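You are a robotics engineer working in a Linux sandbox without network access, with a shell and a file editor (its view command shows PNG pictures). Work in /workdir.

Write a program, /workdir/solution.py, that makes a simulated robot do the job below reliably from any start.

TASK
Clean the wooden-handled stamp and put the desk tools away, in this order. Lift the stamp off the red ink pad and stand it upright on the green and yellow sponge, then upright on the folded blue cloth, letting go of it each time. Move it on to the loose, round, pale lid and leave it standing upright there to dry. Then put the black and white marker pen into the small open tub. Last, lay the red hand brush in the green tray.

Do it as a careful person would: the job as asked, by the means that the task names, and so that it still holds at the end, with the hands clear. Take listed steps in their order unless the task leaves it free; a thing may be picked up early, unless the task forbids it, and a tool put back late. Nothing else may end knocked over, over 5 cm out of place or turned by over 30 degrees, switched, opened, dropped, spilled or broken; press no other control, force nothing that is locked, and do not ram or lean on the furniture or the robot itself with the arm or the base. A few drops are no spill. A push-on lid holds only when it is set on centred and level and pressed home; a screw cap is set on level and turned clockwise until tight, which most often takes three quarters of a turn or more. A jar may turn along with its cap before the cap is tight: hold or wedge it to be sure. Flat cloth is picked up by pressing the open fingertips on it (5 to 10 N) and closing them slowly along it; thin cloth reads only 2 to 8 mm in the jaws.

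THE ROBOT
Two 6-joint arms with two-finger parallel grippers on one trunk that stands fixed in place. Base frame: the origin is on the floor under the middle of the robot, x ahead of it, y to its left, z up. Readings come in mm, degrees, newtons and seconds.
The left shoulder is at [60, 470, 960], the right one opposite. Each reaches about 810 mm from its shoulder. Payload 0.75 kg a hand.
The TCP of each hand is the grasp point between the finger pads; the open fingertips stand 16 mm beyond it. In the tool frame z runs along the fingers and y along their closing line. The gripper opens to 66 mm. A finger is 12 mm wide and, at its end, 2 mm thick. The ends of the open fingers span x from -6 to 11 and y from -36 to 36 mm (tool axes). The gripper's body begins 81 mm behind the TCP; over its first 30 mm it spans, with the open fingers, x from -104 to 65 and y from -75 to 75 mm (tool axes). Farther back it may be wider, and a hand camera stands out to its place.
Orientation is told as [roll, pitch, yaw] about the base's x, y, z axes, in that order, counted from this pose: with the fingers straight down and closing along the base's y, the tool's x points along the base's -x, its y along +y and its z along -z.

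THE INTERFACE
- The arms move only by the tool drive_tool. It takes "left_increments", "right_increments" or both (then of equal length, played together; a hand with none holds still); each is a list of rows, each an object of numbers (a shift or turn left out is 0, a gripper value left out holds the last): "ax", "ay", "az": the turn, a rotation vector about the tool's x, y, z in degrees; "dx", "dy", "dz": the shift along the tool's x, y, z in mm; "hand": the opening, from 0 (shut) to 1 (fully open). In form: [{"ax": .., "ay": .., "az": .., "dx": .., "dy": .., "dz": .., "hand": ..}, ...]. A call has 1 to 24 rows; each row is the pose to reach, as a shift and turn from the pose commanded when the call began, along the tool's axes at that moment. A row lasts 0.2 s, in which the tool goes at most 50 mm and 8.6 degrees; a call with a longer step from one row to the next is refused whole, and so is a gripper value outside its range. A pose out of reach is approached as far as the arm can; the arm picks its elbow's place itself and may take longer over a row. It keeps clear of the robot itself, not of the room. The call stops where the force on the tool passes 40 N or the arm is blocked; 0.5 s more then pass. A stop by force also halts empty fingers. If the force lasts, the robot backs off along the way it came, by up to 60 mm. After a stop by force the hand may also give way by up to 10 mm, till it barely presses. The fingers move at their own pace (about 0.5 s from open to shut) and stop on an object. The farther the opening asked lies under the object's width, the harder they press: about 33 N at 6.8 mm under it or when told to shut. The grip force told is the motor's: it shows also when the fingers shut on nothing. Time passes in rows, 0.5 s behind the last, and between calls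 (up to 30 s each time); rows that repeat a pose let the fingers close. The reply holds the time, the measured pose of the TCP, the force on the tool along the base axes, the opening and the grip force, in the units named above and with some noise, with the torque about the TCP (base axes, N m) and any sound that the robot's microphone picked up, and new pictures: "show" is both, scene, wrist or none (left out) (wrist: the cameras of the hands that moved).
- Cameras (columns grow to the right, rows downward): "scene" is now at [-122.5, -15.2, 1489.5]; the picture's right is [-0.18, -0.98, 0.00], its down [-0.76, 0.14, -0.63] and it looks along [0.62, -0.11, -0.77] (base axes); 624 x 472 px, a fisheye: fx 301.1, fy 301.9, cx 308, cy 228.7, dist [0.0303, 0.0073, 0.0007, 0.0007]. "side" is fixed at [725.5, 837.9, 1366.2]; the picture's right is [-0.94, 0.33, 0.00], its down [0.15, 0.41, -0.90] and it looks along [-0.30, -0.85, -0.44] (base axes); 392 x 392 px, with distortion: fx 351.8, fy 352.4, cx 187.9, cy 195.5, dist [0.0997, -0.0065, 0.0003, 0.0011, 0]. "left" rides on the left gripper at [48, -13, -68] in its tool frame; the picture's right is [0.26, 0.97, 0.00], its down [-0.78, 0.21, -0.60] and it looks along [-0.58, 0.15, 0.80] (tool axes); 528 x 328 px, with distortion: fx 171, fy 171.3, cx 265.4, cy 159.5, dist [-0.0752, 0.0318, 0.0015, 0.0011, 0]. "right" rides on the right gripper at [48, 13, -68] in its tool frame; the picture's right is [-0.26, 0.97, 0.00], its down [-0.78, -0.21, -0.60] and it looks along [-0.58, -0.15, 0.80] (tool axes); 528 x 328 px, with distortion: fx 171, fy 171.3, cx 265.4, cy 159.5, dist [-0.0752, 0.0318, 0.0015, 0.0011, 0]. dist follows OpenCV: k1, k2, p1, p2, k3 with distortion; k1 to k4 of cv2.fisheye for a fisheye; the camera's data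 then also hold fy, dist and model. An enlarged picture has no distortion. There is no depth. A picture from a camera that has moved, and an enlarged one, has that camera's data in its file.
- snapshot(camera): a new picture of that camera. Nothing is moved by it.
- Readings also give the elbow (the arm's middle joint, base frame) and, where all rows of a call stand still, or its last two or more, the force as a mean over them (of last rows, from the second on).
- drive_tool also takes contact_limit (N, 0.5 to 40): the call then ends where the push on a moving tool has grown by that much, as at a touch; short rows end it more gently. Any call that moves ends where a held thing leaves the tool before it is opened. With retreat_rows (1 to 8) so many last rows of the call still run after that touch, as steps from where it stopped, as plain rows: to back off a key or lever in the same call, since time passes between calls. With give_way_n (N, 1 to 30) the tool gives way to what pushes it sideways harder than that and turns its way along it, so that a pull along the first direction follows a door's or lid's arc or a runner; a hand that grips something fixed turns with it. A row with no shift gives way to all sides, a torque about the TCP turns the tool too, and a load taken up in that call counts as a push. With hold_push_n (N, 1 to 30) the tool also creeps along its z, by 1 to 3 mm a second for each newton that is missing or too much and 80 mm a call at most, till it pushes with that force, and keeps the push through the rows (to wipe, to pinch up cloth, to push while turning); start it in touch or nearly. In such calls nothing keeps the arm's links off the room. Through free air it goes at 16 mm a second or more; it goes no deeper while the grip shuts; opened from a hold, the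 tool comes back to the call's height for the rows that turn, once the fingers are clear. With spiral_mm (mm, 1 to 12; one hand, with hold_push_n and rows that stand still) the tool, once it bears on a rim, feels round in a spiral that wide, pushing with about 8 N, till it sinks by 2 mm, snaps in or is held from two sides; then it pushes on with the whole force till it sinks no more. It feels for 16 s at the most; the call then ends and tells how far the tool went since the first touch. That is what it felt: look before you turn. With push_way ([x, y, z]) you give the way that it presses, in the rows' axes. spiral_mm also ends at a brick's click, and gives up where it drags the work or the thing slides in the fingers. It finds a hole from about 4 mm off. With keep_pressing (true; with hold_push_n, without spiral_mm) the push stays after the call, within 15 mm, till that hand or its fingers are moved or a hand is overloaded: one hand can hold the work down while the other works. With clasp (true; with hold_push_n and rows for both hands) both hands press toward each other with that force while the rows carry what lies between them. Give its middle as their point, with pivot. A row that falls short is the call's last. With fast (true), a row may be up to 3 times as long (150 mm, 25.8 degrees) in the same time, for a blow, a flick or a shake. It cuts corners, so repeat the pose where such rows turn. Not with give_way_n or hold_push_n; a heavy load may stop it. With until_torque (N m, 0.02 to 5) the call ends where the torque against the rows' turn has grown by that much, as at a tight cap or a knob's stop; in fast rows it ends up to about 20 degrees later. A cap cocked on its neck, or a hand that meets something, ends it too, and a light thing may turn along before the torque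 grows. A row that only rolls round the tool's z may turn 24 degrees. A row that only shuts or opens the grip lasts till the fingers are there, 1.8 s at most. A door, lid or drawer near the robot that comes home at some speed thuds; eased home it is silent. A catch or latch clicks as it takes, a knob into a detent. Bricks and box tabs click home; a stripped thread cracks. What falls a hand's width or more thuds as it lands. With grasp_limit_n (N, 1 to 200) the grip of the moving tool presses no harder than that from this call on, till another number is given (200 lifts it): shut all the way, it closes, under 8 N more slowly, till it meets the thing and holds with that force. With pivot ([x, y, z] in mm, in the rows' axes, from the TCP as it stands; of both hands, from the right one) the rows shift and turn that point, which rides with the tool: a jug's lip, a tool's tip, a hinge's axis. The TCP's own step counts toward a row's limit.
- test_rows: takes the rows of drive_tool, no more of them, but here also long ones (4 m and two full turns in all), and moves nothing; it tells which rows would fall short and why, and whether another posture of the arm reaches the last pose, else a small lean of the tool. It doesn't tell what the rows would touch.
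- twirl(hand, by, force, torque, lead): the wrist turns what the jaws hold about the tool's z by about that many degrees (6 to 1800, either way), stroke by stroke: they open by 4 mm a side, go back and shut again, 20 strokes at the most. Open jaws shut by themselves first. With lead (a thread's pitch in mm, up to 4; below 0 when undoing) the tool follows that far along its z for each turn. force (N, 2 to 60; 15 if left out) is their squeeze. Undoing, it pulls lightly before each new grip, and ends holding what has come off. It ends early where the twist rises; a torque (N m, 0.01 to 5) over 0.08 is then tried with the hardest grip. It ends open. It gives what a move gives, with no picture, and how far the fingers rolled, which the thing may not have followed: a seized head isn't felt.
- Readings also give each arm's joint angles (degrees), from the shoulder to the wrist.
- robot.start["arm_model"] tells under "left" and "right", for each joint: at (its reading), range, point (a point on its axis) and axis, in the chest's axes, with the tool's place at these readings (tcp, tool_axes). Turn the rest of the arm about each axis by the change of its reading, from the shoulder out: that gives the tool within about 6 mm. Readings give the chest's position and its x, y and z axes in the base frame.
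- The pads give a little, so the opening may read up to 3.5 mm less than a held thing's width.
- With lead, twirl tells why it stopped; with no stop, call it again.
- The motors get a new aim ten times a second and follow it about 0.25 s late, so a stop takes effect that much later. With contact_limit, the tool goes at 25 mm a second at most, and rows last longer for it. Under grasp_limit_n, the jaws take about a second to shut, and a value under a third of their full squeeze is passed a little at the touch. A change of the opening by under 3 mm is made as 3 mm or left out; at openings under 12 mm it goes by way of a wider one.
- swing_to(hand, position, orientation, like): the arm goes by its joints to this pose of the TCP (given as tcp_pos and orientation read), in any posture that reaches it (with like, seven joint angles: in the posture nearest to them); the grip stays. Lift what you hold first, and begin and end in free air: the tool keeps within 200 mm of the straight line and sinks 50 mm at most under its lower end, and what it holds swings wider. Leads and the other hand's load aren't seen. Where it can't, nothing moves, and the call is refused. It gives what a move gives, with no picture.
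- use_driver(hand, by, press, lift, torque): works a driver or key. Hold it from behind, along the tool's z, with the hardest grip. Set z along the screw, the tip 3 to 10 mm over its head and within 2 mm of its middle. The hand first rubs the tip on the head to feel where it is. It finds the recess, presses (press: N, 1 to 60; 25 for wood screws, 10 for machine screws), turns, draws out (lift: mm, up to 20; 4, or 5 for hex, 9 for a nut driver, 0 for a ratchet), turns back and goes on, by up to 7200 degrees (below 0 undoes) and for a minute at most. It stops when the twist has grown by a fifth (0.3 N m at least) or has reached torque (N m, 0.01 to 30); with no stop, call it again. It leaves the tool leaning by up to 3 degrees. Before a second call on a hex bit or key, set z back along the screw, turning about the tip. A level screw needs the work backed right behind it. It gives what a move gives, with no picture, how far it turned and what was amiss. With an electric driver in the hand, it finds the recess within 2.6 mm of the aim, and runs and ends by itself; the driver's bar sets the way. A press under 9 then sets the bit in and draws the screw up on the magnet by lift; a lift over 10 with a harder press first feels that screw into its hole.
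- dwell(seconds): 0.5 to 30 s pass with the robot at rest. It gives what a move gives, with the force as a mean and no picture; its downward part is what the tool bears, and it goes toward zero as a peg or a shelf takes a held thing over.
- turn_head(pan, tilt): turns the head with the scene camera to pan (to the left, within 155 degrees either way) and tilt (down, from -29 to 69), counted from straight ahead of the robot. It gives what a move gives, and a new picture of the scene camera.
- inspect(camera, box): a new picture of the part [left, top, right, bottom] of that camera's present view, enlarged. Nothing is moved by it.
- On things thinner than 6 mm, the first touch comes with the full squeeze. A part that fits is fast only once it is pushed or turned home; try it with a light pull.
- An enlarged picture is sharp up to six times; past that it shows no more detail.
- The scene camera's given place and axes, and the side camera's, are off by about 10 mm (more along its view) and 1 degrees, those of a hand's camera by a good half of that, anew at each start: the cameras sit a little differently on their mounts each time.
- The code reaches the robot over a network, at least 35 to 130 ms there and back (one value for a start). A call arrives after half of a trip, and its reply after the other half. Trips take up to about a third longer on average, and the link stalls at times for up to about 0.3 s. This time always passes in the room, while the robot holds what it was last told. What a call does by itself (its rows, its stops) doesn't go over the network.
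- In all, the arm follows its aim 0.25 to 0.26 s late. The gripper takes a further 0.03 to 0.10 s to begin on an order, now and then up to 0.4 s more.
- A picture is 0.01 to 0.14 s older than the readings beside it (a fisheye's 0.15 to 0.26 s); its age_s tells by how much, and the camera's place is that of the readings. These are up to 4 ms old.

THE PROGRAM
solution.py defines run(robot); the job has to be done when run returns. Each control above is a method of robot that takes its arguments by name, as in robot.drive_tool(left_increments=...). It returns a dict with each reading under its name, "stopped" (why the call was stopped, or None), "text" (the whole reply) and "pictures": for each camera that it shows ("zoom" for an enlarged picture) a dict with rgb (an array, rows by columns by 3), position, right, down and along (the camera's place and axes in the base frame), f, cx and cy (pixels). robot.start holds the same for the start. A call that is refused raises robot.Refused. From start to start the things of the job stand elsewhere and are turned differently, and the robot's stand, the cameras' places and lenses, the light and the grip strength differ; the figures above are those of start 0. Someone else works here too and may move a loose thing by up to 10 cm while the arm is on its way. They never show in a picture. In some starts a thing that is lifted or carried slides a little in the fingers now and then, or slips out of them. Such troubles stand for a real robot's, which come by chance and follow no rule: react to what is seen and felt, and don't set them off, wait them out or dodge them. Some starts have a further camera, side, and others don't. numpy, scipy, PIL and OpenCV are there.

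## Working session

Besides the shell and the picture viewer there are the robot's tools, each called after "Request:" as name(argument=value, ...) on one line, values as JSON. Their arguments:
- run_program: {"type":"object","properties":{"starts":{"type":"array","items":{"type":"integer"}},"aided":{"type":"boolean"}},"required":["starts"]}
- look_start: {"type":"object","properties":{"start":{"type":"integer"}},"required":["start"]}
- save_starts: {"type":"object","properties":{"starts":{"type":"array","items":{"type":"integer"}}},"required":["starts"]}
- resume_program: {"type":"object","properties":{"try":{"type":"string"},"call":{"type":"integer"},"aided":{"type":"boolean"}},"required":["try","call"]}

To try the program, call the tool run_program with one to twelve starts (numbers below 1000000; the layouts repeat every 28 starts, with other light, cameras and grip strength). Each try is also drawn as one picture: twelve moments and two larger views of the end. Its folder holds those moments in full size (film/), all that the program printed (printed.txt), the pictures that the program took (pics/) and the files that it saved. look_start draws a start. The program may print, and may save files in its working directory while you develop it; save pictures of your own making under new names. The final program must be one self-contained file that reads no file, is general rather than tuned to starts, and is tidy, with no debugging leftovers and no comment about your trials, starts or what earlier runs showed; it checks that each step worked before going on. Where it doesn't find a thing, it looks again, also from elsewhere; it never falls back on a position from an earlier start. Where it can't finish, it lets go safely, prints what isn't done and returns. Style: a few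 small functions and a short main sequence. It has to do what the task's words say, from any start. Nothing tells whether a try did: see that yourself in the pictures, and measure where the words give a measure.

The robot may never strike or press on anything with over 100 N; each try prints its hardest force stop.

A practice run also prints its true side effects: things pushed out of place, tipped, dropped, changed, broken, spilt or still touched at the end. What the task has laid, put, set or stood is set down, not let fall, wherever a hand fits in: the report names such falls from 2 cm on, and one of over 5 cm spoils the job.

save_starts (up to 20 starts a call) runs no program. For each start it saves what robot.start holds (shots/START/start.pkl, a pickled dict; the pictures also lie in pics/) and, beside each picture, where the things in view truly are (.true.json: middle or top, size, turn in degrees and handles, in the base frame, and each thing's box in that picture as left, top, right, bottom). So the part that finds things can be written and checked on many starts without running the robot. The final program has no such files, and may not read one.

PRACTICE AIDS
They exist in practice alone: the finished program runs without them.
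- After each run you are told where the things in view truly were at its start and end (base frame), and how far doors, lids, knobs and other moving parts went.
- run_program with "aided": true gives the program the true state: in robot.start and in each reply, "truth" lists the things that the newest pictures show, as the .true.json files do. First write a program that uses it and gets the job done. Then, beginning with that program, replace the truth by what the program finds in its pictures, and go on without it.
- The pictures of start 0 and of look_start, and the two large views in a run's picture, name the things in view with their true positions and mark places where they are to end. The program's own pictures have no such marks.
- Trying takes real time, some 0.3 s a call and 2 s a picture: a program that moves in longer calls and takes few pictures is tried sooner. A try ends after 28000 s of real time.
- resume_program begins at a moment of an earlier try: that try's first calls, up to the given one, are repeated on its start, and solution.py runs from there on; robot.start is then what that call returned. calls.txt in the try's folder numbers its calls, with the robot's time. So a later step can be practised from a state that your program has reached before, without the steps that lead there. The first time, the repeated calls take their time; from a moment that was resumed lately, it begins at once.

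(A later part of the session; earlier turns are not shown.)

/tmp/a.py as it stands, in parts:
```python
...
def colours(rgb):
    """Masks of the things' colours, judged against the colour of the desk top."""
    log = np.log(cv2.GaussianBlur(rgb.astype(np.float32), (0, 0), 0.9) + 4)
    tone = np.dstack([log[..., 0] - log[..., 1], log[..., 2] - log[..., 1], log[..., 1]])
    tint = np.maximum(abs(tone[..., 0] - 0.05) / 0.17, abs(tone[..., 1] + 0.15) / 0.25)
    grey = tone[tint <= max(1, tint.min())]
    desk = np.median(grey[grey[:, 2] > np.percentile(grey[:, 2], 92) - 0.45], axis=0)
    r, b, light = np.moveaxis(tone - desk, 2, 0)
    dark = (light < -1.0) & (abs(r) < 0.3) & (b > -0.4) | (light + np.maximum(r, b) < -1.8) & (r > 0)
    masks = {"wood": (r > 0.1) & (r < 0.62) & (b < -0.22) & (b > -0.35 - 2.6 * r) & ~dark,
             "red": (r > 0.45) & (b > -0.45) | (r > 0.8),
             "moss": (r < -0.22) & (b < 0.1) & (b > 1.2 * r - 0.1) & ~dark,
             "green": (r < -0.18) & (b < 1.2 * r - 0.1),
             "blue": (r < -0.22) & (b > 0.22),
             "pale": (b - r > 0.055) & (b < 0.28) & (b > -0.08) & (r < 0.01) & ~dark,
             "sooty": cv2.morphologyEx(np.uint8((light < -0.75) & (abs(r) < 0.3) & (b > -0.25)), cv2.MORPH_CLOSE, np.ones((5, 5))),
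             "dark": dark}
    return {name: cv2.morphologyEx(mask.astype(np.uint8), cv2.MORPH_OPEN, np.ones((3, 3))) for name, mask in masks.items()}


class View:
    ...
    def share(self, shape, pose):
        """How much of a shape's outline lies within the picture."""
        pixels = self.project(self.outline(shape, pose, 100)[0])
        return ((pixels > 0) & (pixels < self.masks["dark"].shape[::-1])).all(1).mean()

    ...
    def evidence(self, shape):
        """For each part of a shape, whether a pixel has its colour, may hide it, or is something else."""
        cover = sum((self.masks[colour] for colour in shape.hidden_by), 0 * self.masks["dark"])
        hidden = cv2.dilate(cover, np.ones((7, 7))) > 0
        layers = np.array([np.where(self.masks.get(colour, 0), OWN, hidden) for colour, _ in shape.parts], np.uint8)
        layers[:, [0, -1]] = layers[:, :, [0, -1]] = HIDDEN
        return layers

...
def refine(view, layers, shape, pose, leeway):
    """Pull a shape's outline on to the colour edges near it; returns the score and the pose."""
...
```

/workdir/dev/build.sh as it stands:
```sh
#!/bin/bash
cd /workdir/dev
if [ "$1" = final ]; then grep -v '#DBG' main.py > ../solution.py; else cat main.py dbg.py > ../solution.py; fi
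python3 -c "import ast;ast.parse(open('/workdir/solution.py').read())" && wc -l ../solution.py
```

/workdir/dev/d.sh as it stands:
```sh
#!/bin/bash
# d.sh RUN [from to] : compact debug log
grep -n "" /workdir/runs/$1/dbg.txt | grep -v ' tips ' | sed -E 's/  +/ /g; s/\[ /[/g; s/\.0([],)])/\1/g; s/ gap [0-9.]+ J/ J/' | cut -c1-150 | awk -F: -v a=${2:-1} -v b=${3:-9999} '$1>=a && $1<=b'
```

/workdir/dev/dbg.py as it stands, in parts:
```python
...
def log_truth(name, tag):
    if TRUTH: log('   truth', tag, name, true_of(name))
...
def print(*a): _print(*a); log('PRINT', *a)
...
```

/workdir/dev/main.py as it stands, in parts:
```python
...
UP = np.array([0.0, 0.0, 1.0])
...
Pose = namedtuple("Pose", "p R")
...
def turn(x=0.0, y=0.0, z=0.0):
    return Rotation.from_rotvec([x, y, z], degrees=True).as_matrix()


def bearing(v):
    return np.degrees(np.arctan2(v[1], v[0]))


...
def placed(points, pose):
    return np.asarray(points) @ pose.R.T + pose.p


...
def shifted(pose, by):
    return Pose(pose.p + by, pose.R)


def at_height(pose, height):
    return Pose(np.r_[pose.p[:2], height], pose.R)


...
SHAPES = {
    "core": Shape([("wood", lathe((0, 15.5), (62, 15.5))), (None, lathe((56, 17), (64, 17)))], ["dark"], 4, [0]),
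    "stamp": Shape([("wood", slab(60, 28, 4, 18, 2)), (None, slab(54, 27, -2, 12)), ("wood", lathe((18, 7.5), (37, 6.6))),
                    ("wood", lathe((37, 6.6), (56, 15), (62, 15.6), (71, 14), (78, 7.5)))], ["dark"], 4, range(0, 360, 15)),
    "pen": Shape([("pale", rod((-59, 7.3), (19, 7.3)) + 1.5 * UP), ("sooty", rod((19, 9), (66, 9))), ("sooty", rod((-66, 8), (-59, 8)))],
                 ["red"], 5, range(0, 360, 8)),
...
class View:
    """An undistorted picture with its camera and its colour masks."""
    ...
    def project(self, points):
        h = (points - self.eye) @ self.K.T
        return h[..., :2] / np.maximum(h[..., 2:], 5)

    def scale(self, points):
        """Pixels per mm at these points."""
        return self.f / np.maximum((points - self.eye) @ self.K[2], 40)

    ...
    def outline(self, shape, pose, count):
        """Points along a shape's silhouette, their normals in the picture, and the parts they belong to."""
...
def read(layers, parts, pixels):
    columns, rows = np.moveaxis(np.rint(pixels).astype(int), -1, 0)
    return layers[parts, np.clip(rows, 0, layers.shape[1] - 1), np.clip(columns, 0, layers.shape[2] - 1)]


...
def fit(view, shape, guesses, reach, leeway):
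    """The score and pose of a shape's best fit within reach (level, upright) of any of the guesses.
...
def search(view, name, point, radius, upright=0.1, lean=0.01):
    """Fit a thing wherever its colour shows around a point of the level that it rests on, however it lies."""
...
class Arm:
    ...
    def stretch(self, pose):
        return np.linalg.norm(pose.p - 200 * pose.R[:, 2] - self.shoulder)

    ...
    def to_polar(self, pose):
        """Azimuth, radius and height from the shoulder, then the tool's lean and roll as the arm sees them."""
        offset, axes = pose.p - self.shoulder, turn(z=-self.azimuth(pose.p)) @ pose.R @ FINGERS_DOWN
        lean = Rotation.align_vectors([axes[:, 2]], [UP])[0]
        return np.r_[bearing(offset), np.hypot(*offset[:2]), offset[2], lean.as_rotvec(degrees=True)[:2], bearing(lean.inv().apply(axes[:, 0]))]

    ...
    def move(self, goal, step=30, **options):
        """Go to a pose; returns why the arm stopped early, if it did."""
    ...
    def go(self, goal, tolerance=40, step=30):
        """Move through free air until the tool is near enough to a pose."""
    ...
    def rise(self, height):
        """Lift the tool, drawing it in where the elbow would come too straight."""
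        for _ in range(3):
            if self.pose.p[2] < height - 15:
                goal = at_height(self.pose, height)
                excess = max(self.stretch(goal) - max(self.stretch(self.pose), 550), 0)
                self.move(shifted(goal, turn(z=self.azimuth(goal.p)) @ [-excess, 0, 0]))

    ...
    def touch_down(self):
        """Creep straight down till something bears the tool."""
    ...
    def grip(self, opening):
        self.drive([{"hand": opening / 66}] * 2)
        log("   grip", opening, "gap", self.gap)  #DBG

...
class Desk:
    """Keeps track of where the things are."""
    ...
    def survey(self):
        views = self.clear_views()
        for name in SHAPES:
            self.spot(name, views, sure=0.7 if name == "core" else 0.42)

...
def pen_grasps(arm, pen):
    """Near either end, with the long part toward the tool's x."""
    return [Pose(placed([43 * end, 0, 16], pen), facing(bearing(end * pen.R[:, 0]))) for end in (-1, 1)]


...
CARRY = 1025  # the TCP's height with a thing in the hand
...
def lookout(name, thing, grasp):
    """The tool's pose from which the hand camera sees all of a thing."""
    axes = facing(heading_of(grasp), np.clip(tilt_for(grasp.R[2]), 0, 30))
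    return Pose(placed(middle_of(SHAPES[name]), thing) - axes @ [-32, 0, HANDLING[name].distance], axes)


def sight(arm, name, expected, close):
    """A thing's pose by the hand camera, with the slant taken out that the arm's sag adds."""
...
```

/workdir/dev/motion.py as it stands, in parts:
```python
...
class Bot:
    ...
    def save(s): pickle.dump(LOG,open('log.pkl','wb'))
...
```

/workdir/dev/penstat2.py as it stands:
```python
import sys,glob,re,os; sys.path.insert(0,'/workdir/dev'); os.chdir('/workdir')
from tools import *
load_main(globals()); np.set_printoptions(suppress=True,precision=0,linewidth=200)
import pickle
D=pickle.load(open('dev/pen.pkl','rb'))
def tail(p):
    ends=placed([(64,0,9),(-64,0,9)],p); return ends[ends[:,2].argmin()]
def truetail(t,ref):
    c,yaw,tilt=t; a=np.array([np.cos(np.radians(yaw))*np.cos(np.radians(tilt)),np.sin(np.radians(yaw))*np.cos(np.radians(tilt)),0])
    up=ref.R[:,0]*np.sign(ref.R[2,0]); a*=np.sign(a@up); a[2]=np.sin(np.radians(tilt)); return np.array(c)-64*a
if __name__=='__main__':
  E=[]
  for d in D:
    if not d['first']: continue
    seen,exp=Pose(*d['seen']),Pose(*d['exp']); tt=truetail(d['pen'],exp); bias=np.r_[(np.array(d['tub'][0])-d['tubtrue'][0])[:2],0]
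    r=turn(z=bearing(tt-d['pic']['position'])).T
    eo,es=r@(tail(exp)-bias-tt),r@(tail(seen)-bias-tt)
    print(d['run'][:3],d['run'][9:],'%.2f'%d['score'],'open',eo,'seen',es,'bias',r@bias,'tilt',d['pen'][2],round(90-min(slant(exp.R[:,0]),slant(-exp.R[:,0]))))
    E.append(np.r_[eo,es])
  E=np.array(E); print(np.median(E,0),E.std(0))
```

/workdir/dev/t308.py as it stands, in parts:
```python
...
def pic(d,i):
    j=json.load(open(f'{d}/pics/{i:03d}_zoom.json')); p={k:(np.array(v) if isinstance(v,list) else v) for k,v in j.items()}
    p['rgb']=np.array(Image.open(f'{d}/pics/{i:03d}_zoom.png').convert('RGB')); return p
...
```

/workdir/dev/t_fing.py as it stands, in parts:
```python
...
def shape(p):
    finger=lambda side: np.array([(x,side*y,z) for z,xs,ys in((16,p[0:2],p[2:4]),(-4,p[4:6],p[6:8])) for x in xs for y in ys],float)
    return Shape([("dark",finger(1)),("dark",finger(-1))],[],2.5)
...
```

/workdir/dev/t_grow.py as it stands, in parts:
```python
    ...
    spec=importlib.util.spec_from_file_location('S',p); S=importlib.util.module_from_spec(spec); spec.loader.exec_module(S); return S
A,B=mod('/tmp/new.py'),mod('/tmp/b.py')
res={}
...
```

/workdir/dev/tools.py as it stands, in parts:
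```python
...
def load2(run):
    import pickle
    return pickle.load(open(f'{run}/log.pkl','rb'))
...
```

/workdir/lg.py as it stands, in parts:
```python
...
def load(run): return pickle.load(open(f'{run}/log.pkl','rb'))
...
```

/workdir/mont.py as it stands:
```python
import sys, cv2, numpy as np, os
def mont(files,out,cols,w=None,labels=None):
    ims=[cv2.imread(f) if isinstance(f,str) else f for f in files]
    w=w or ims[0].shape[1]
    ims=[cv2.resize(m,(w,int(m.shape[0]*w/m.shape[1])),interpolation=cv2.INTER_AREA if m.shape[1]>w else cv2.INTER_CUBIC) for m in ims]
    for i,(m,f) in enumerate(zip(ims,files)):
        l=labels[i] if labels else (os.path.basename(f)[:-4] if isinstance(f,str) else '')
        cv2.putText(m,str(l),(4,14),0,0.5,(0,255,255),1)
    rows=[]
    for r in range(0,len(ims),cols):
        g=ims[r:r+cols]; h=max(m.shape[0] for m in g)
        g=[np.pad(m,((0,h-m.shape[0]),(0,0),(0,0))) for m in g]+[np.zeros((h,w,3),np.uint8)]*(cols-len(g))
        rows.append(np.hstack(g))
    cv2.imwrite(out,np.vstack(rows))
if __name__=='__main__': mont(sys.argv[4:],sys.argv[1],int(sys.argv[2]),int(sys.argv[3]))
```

View /workdir/m.png

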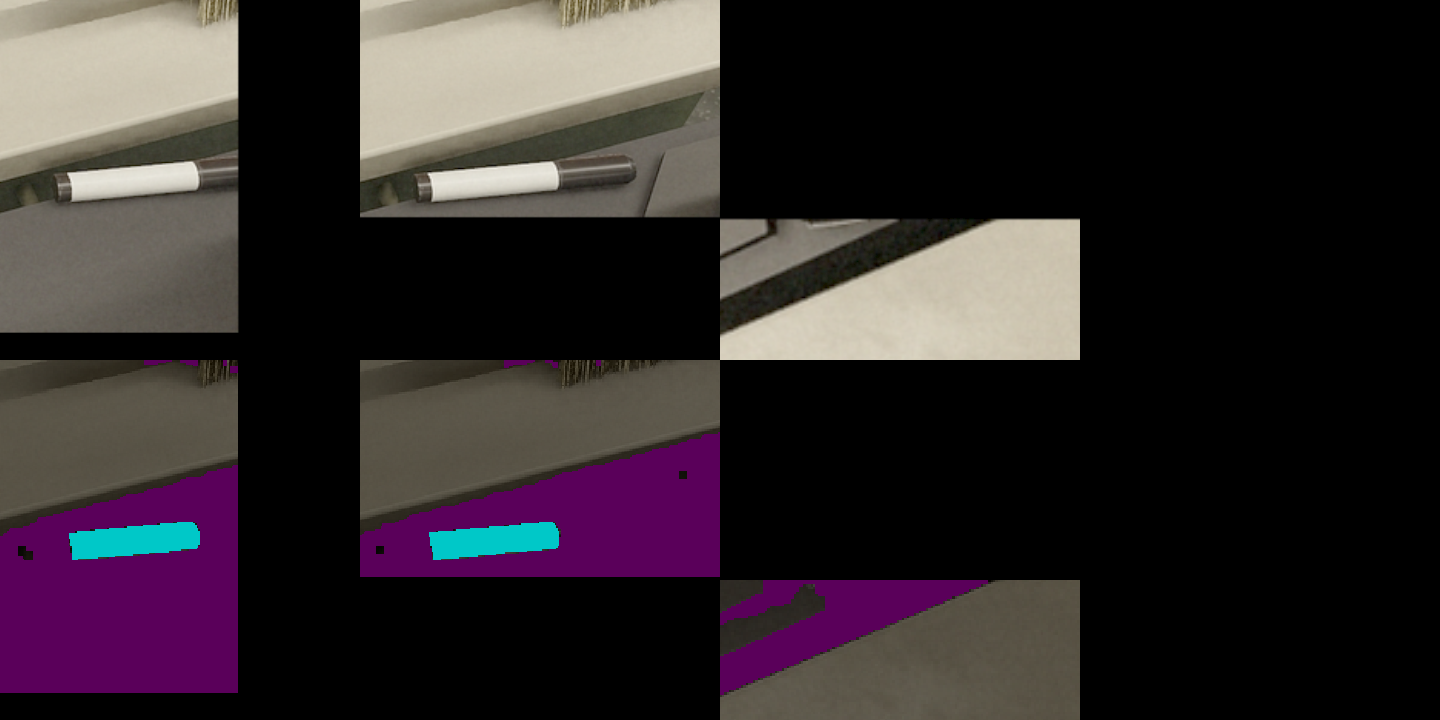

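```bash
cd /workdir; for s in 336 312 317; do echo $s; python3 - <<E
import glob,json,os
o=[]
for f in sorted(glob.glob('runs/043_start$s/pics/*_zoom.json')):
    j=json.load(open(f)); i=int(os.path.basename(f)[:3])
    if 115<i<215: o.append(f"{i}{'s' if j['position'][2]>1400 else 'h'}")
print(' '.join(o))
E
done
```

```text
336
116s 121s 127s 128s 129s 130s 134h 140s 141s 142s 143s 144s 145s 150h 156s 157s 158s 159s 160s 161s 166h 168h 186s 191s 200s 204s 211s 212s 213s 214s
312
117s 122s 128s 129s 130s 131s 135h 137h 143s 144s 145s 146s 147s 148s 153h 155h 169s 174s 177s 185s 186s 187s 188s 193h 195h 205s 210s
317
127s 132s 137s 142s 143s 144s 145s 149h 151h 155s 156s 157s 158s 159s 160s 165h 167h 182s 188s 193s 196s 204s 205s 206s 207s 211h 213h
```

```bash
cd /workdir; python3 - <<'E'
from PIL import Image, ImageDraw
rows=[(336,[130,134,145,150,161,166]),(312,[131,135,137,148,153,155]),(317,[145,149,151,160,165,167])]
im=Image.new('RGB',(6*255,765))
for r,(s,ids) in enumerate(rows):
  for k,i in enumerate(ids):
    t=Image.open(f'runs/043_start{s}/pics/{i:03d}_zoom.png').convert('RGB').resize((253,253)); ImageDraw.Draw(t).text((2,2),f'{s} #{i}',fill=(255,255,0)); im.paste(t,(k*255,r*255))
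im.save('m.png')
E
```

```text
(no output)
```

View /workdir/m.png

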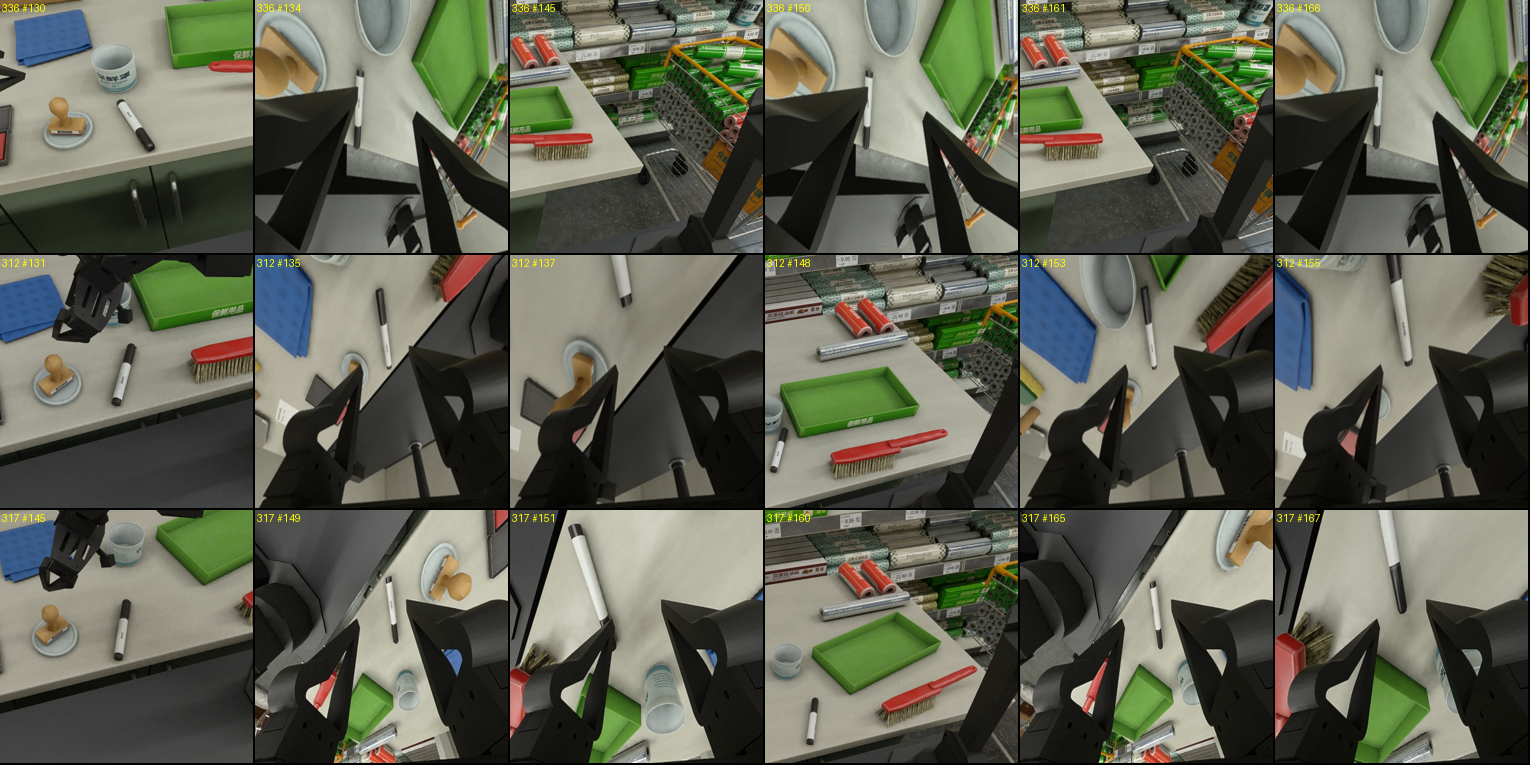

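```bash
cd /workdir; cat > dev/t336.py <<'E'
exec(open('/workdir/dev/t308.py').read().split("d='/workdir")[0])
import cv2
tiles=[]; T=np.array([421,17,860.])
for i in (134,150,166):
    P=pic('/workdir/runs/043_start336',i); v=S.View(P); out=f'{i}'
    g=[S.Pose(T+[0,15,0],S.turn(z=-161+y)) for y in (0,-8,8)]
    s1,p1=S.fit(v,S.SHAPES['pen'],g,(60,20),(15,15,20,3,3,10))
    sc,p=S.search(v,'pen',T,170,20,3); print(i,f'{s1:.2f}',p1.p,f'{sc:.2f} {p and np.round(p.p)} {p and round(S.bearing(p.R[:,0]))}')
    c=v.project(p1.p); r=int(90*v.scale(p1.p))
    M=np.array([[180/r,0,180-c[0]*180/r],[0,180/r,180-c[1]*180/r]])
    a=cv2.warpAffine(P['rgb'],M,(360,360)); m=P['rgb']//2; m[v.masks['sooty']>0]=(90,0,90); m[v.masks['pale']>0]=(0,200,200); b=cv2.warpAffine(m,M,(360,360),flags=cv2.INTER_NEAREST)
    for q in v.project(v.outline(S.SHAPES['pen'],p1,150)[0]): cv2.circle(b,tuple((M@np.r_[q,1]).astype(int).tolist()),1,(255,255,0),-1)
    tiles.append(np.vstack([a,b]))
Image.fromarray(np.hstack(tiles)).save('/workdir/m.png')
E
python3 dev/t336.py; cat runs/03[345]*/dbg.txt | grep ' hand:pen ' | awk '{print $3}' | sort -n | head -30 | tr '\n' ' '
```

```text
134 0.27 [395.56 -11.85 822.74] 0.26 [423.   7. 862.] -163
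150 0.26 [395.36 -11.46 823.08] 0.25 [423.   7. 862.] -163
166 0.31 [396.1  -10.15 823.97] 0.28 [422.   7. 862.] -163
-1.00 -0.97 -0.83 -0.12 0.05 0.06 0.20 0.25 0.27 0.36 0.45 0.47 0.55 0.56 0.57 0.61 0.62 0.65 0.66 0.66 0.67 0.68 0.69 0.70 0.71 0.72 0.72 0.72 0.73 0.74 
```

View /workdir/m.png

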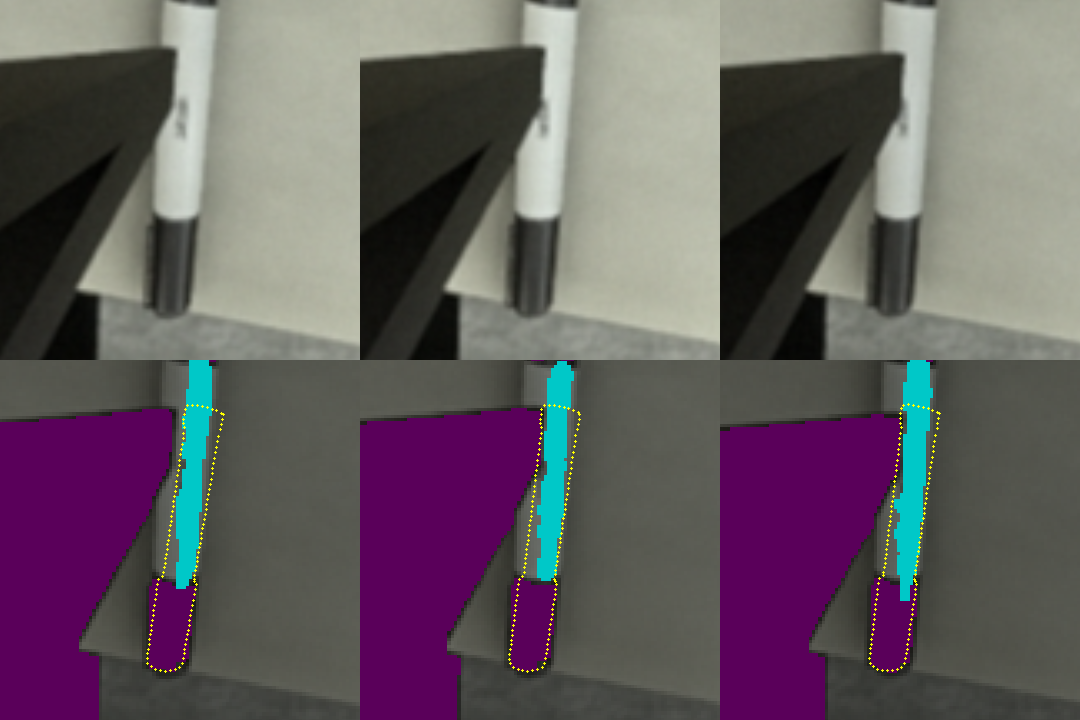

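```bash
cd /workdir; cat > dev/t336b.py <<'E'
exec(open('/workdir/dev/t308.py').read().split("d='/workdir")[0])
import cv2
def tones(rgb):
    log = np.log(cv2.GaussianBlur(rgb.astype(np.float32), (0, 0), 0.9) + 4)
    tone = np.dstack([log[..., 0] - log[..., 1], log[..., 2] - log[..., 1], log[..., 1]])
    tint = np.maximum(abs(tone[..., 0] - 0.05) / 0.17, abs(tone[..., 1] + 0.15) / 0.25)
    grey = tone[tint <= max(1, tint.min())]
    desk = np.median(grey[grey[:, 2] > np.percentile(grey[:, 2], 92) - 0.45], axis=0)
    return tone-desk, desk
P=pic('/workdir/runs/043_start336',134); t,desk=tones(P['rgb']); print(P['rgb'].shape,desk)
H=P['rgb'].shape[0]
for y in (int(H*0.33),int(H*0.47)):
    xs=range(int(H*0.365),int(H*0.46),3)
    for k,n in enumerate('rbl'): print(n,' '.join(f'{t[y,x,k]:5.2f}' for x in xs))
E
python3 dev/t336b.py; sed -n 1,40p dev/penstat6.py
```

```text
(328, 528, 3) [-0.02 -0.09  5.1 ]
r  0.20  0.19  0.13 -0.00 -0.05 -0.05 -0.04 -0.04 -0.05 -0.03  0.00
b -0.31 -0.30 -0.20 -0.00  0.06  0.05  0.04  0.05  0.05  0.02 -0.01
l -0.06 -0.06 -0.19 -0.27 -0.24 -0.22 -0.32  0.01  0.13 -0.00 -0.10
r  0.03  0.03  0.04 -0.00  0.00 -0.00  0.01  0.01  0.02 -0.00  0.02
b -0.08 -0.06 -0.04 -0.04 -0.05 -0.04 -0.01 -0.04 -0.04 -0.06 -0.04
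l -1.48 -1.56 -1.61 -1.59 -1.59 -1.58 -1.59 -1.57 -1.60 -1.58 -1.57
from penstat2 import *
R=pickle.load(open('dev/pen3.pkl','rb')); A=[]
for r in R:
    seen=Pose(*r['res']['free'][1]); e=shifted(Pose(*r['exp']),4*UP); ray=seen.p-r['eye']; W=ray*[1,1,4]; q=shifted(seen,ray*(W@(e.p-seen.p))/(W@ray))
    ax=e.R[:,0]*np.sign(e.R[2,0]); A.append(((q.p-e.p)@ax,(seen.p-e.p)@ax))
A=np.array(A); print(np.sort(A[:,0])); print(np.sort(A[:,1]))
```

```bash
cd /workdir; sed -i '/^H=/,$d' dev/t336b.py; cat >> dev/t336b.py <<'E'
v=S.View(P); pose=S.Pose(np.array([423,7,862.]),S.turn(z=-163))
for along in (-45,5):
    px=np.rint(v.project(S.placed([(along,y,12) for y in np.arange(-12,13,2.)],pose))).astype(int)
    for k,n in enumerate('rbl'): print(n,' '.join(f'{t[y,x,k]:5.2f}' for x,y in px))
    print('p',' '.join(f'{v.masks["pale"][y,x]:5d}' for x,y in px))
E
python3 dev/t336b.py
```

```text
(328, 528, 3) [-0.02 -0.09  5.1 ]
r  0.01  0.01  0.00  0.00 -0.01 -0.01 -0.01 -0.02 -0.02 -0.02 -0.01 -0.01  0.00
b -0.03 -0.01  0.01  0.02  0.03  0.04  0.05  0.05  0.05  0.05  0.03  0.02  0.01
l -0.41 -0.30 -0.06  0.01  0.05  0.24  0.27  0.26  0.24  0.20  0.02 -0.07 -0.08
p     0     0     0     0     0     0     1     1     1     1     0     0     0
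r  0.01  0.01  0.00 -0.00 -0.01 -0.01 -0.01 -0.01 -0.02 -0.02 -0.02 -0.01 -0.00
b -0.02 -0.02  0.01  0.03  0.03  0.04  0.04  0.05  0.05  0.05  0.03  0.02 -0.00
l -0.40 -0.34  0.00  0.16  0.20  0.24  0.25  0.27  0.28  0.26  0.12 -0.01 -0.10
p     0     0     0     0     0     0     1     1     1     1     0     0     0
```

```bash
cd /workdir; python3 - <<'E'
s=open('dev/final_v10.py').read()
old='"pale": (b - r > 0.055) &'
assert old in s
open('/tmp/a.py','w').write(s.replace(old,'"pale": (b - r > 0.055 - 0.1 * np.clip(light, 0, 0.3)) &'))
open('/tmp/b.py','w').write(s.replace(old,'"pale": (b - r > np.where(light > 0.15, 0.025, 0.055)) &'))
E
for f in a b; do python3 dev/t336.py /tmp/$f.py; done
cat > dev/t_pale.py <<'E'
from tools import *
import os,glob,importlib.util; os.chdir('/workdir')
def mod(p):
    spec=importlib.util.spec_from_file_location('S',p); S=importlib.util.module_from_spec(spec); spec.loader.exec_module(S); return S
M=[mod(p) for p in ['dev/final_v10.py']+sys.argv[1:]]; A=M[0]
res={}
for r in sorted(glob.glob('runs/03[3-6]_*')+glob.glob('runs/020_*')):
    if not os.path.exists(r+'/log.pkl'): continue
    L,F=load2(r); seen={}
    for name,i,eye,parts,score,pose in F:
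        if name not in('pen','hand:pen','tub','lid') or pose is None or score<0.15: continue
        seen[name]=seen.get(name,0)+1
        if name in('pen','tub','lid') and seen[name]>3: continue
        pose=A.Pose(*pose); o=[]; n=name.split(':')[-1]; key=name
        if name=='hand:pen': key+=' close' if np.linalg.norm(eye-pose.p)<175 else ' far'
        for S in M:
            v=S.View(L[i][1]['pictures']['zoom']); v.eye=eye
            lee=(15,15,6 if 'close' in key else 20,3,3,10) if 'hand' in name else (20,20,.1,.01,.01,10)
            s,p=S.refine(v,v.evidence(S.SHAPES[n]),S.SHAPES[n],pose,lee); o.append((s/max(v.share(S.SHAPES[n],p),.2) if 'hand' in name else s,*p.p))
        res.setdefault(key,[]).append(o)
np.set_printoptions(suppress=True,precision=2,linewidth=200)
for k,v in res.items():
    v=np.array(v); print(k,len(v))
    for j in range(len(M)):
        d=v[:,j]-v[:,0]; print('  ',j,'scores',np.percentile(v[:,j,0],[0,5,15,50]),'worst drop',d[:,0].min().round(2),'xy max',np.hypot(d[:,1],d[:,2]).max().round(1),'dz',np.percentile(d[:,3],[0,50,100]))
E
cd dev; python3 t_pale.py /tmp/a.py /tmp/b.py
```

```text
134 0.57 [421.6    4.31 854.62] 0.59 [422.   4. 854.] -165
150 0.40 [406.37  -4.34 838.43] 0.48 [422.   5. 858.] -164
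166 0.41 [406.58  -3.79 838.46] 0.50 [421.   5. 858.] -164
134 0.54 [422.02   5.39 857.03] 0.53 [422.   5. 856.] -164
150 0.35 [405.5   -4.24 838.07] 0.48 [422.   6. 860.] -163
166 0.39 [410.6   -0.61 844.32] 0.57 [422.   7. 862.] -163
pen 101
   0 scores [0.03 0.56 0.6  0.79] worst drop 0.0 xy max 0.0 dz [0. 0. 0.]
   1 scores [0.03 0.55 0.6  0.79] worst drop -0.02 xy max 0.4 dz [-0.  0.  0.]
   2 scores [0.03 0.56 0.6  0.79] worst drop -0.0 xy max 0.1 dz [0. 0. 0.]
tub 138
   0 scores [0.2  0.32 0.57 0.87] worst drop 0.0 xy max 0.0 dz [0. 0. 0.]
   1 scores [0.2  0.32 0.57 0.87] worst drop -0.03 xy max 1.0 dz [-0.01  0.    0.  ]
   2 scores [0.2  0.32 0.57 0.87] worst drop 0.0 xy max 0.0 dz [0. 0. 0.]
lid 138
   0 scores [0.43 0.58 0.67 0.98] worst drop 0.0 xy max 0.0 dz [0. 0. 0.]
   1 scores [0.43 0.58 0.67 0.98] worst drop -0.01 xy max 0.1 dz [-0.  0.  0.]
   2 scores [0.43 0.58 0.67 0.98] worst drop 0.0 xy max 0.0 dz [0. 0. 0.]
hand:pen far 53
   0 scores [0.46 0.58 0.68 0.78] worst drop 0.0 xy max 0.0 dz [0. 0. 0.]
   1 scores [0.53 0.64 0.71 0.79] worst drop -0.02 xy max 2.1 dz [-4.83  1.07  9.16]
   2 scores [0.46 0.58 0.68 0.78] worst drop 0.0 xy max 0.1 dz [-0.06  0.    0.48]
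hand:pen close 43
   0 scores [0.17 0.23 0.49 0.84] worst drop 0.0 xy max 0.0 dz [0. 0. 0.]
   1 scores [0.18 0.29 0.51 0.84] worst drop -0.03 xy max 2.4 dz [-1.31  0.49  5.34]
   2 scores [0.17 0.23 0.49 0.84] worst drop -0.02 xy max 0.2 dz [0.   0.   0.06]
```

```bash
cd /workdir; sed -i 's/"pale": (b - r > 0.055) &/"pale": (b - r > 0.055 - 0.1 * np.clip(light, 0, 0.3)) \&/' dev/main.py; grep -n '"pale": (b' dev/main.py; dev/build.sh final; cp solution.py dev/final_v11.py; dev/build.sh; cat >> solution.py <<'E'

def _run(robot):
    desk = Desk(robot)
    desk.survey()
    arm = desk.arms[1]
    pen = Pose(np.array([170., -334, 832]), turn(z=-100))
    log([(round(arm.stretch(g)), np.round(arm.to_polar(g))) for g in pen_grasps(arm, pen)])
    grasp = pen_grasps(arm, pen)[0]
    above = lookout("pen", pen, grasp)
    arm.go(at_height(above, 1080)); arm.go(above)
    pen = sight(arm, "pen", pen, close=True)
    grasp = pen_grasps(arm, pen)[0]
    arm.go(shifted(grasp, -55 * grasp.R[:, 2]), 6)
    pen = sight(arm, "pen", pen, close=True)
    grasp = pen_grasps(arm, pen)[0]
    arm.grip(38)
    arm.go(shifted(grasp, -30 * grasp.R[:, 2]), 3)
    arm.touch_down()
    log(arm.reading["text"][:700])
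    arm.move(shifted(arm.pose, 3 * UP)); arm.grip(0); arm.rise(CARRY); log_truth("pen", "lifted")
E
```

```text
158:             "pale": (b - r > 0.055 - 0.1 * np.clip(light, 0, 0.3)) & (b < 0.28) & (b > -0.08) & (r < 0.01) & ~dark,
829 ../solution.py
891 ../solution.py
```

Request:
resume_program(try="043_start310", call=150, aided=true)

```text
start 310: the program crashed; ended at 227 s after 10 calls; force stops 0; side effects: none; picture: runs/047_start310/film.png
truly, at the start (base frame, mm): rubber stamp middle [274.0, 88.0, 913.0], turned -90.0 degrees; sponge middle [521.0, 146.0, 876.0]; folded cleaning cloth middle [548.0, -30.0, 870.0], turned 97.0 degrees; lid middle [290.0, -72.0, 865.0], turned -90.0 degrees; marker pen middle [219.0, -340.0, 869.0], turned -91.0 degrees; tub top [440.0, -272.0, 864.0], turned -80.0 degrees; hand brush middle [280.0, -411.0, 899.0], turned -90.0 degrees; display tray top [418.0, -567.0, 864.0], turned 84.0 degrees; small bowl cover tub middle [440.0, -272.0, 894.0], turned -80.0 degrees; delivery note middle [420.0, 288.0, 860.0], turned -90.0 degrees; kitchen scale middle [555.0, 463.0, 869.0], turned 0.0 degrees; empty label core middle [530.0, 268.0, 891.0], turned -90.0 degrees; display tray middle [418.0, -567.0, 880.0], turned 84.0 degrees
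truly, at the end (base frame, mm): rubber stamp middle [294.0, -70.0, 908.0], turned -52.0 degrees; sponge middle [520.0, 146.0, 876.0]; folded cleaning cloth middle [549.0, -31.0, 870.0], turned 99.0 degrees; lid middle [291.0, -70.0, 865.0], turned -90.0 degrees; marker pen middle [243.0, -318.0, 868.0], turned -90.0 degrees; tub top [440.0, -272.0, 864.0], turned -80.0 degrees; hand brush middle [280.0, -412.0, 899.0], turned -90.0 degrees; display tray top [418.0, -567.0, 864.0], turned 84.0 degrees; small bowl cover tub middle [440.0, -272.0, 894.0], turned -80.0 degrees; display tray middle [418.0, -567.0, 880.0], turned 84.0 degrees; kitchen scale middle [555.0, 463.0, 869.0], turned 0.0 degrees; delivery note middle [420.0, 288.0, 860.0], turned -90.0 degrees; empty label core middle [530.0, 268.0, 891.0], turned -90.0 degrees
truly, parts that move: right cupboard door turns from 0 (shut) to 105 (open) degrees: 0 at the start, 0 to 0 on the way, 0 at the end
Traceback (most recent call last):
  File "solution.py", line 889, in run
    try: _run(Recorder(robot))
         ~~~~^^^^^^^^^^^^^^^^^
  File "solution.py", line 902, in _run
    pen = sight(arm, "pen", pen, close=True)
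  File "solution.py", line 636, in sight
    raise Mishap(f"the {name} is not where it was")
<run_path>.Mishap: the pen is not where it was
```

```bash
cd /workdir; cp dev/final_v11.py solution.py; dev/d.sh 047_start310 12 50 | grep -v "^[0-9]*:left_\|^[0-9]*:right_"
```

```text
12:[(231, array([57., 214., -112., 0., 0., 23.])), (164, array([42., 139., -112., 0., 0., -142.]))]
13: m#8 go r t=225 [168 -351 1079] e [0.7 1.1 -1.2] [-1 1 0] F [8 5 8] J [48 -37 119 0 100 -32]
14: m#9 go r t=227 [168 -354 977] e [1. -1.6 0.5] [0 -1 0] F [2 3 7] J [47 -38 139 0 79 -33]
16: fit#10 hand:pen -0.41 ([176, -329, 832], -83) [5.8 4.9 -0. ] ([243, -318, 868], -90, 162)
17: fit#10 hand:search:pen 0.78 ([248, -318, 862], -88) [78.2 16.4 29.9] ([243, -318, 868], -90, 162)
18:Traceback (most recent call last):
19: File "solution.py", line 889, in run
20: try: _run(Recorder(robot))
21: ~~~~^^^^^^^^^^^^^^^^^
22: File "solution.py", line 902, in _run
23: pen = sight(arm, "pen", pen, close=True)
24: File "solution.py", line 636, in sight
25: raise Mishap(f"the {name} is not where it was")
26:<run_path>.Mishap: the pen is not where it was
27:
```

```bash
cd /workdir; dev/build.sh final; cmp solution.py dev/final_v11.py && echo same; grep -n "DBG\|log_\|open(\|truth" solution.py
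```

```text
829 ../solution.py
same
```

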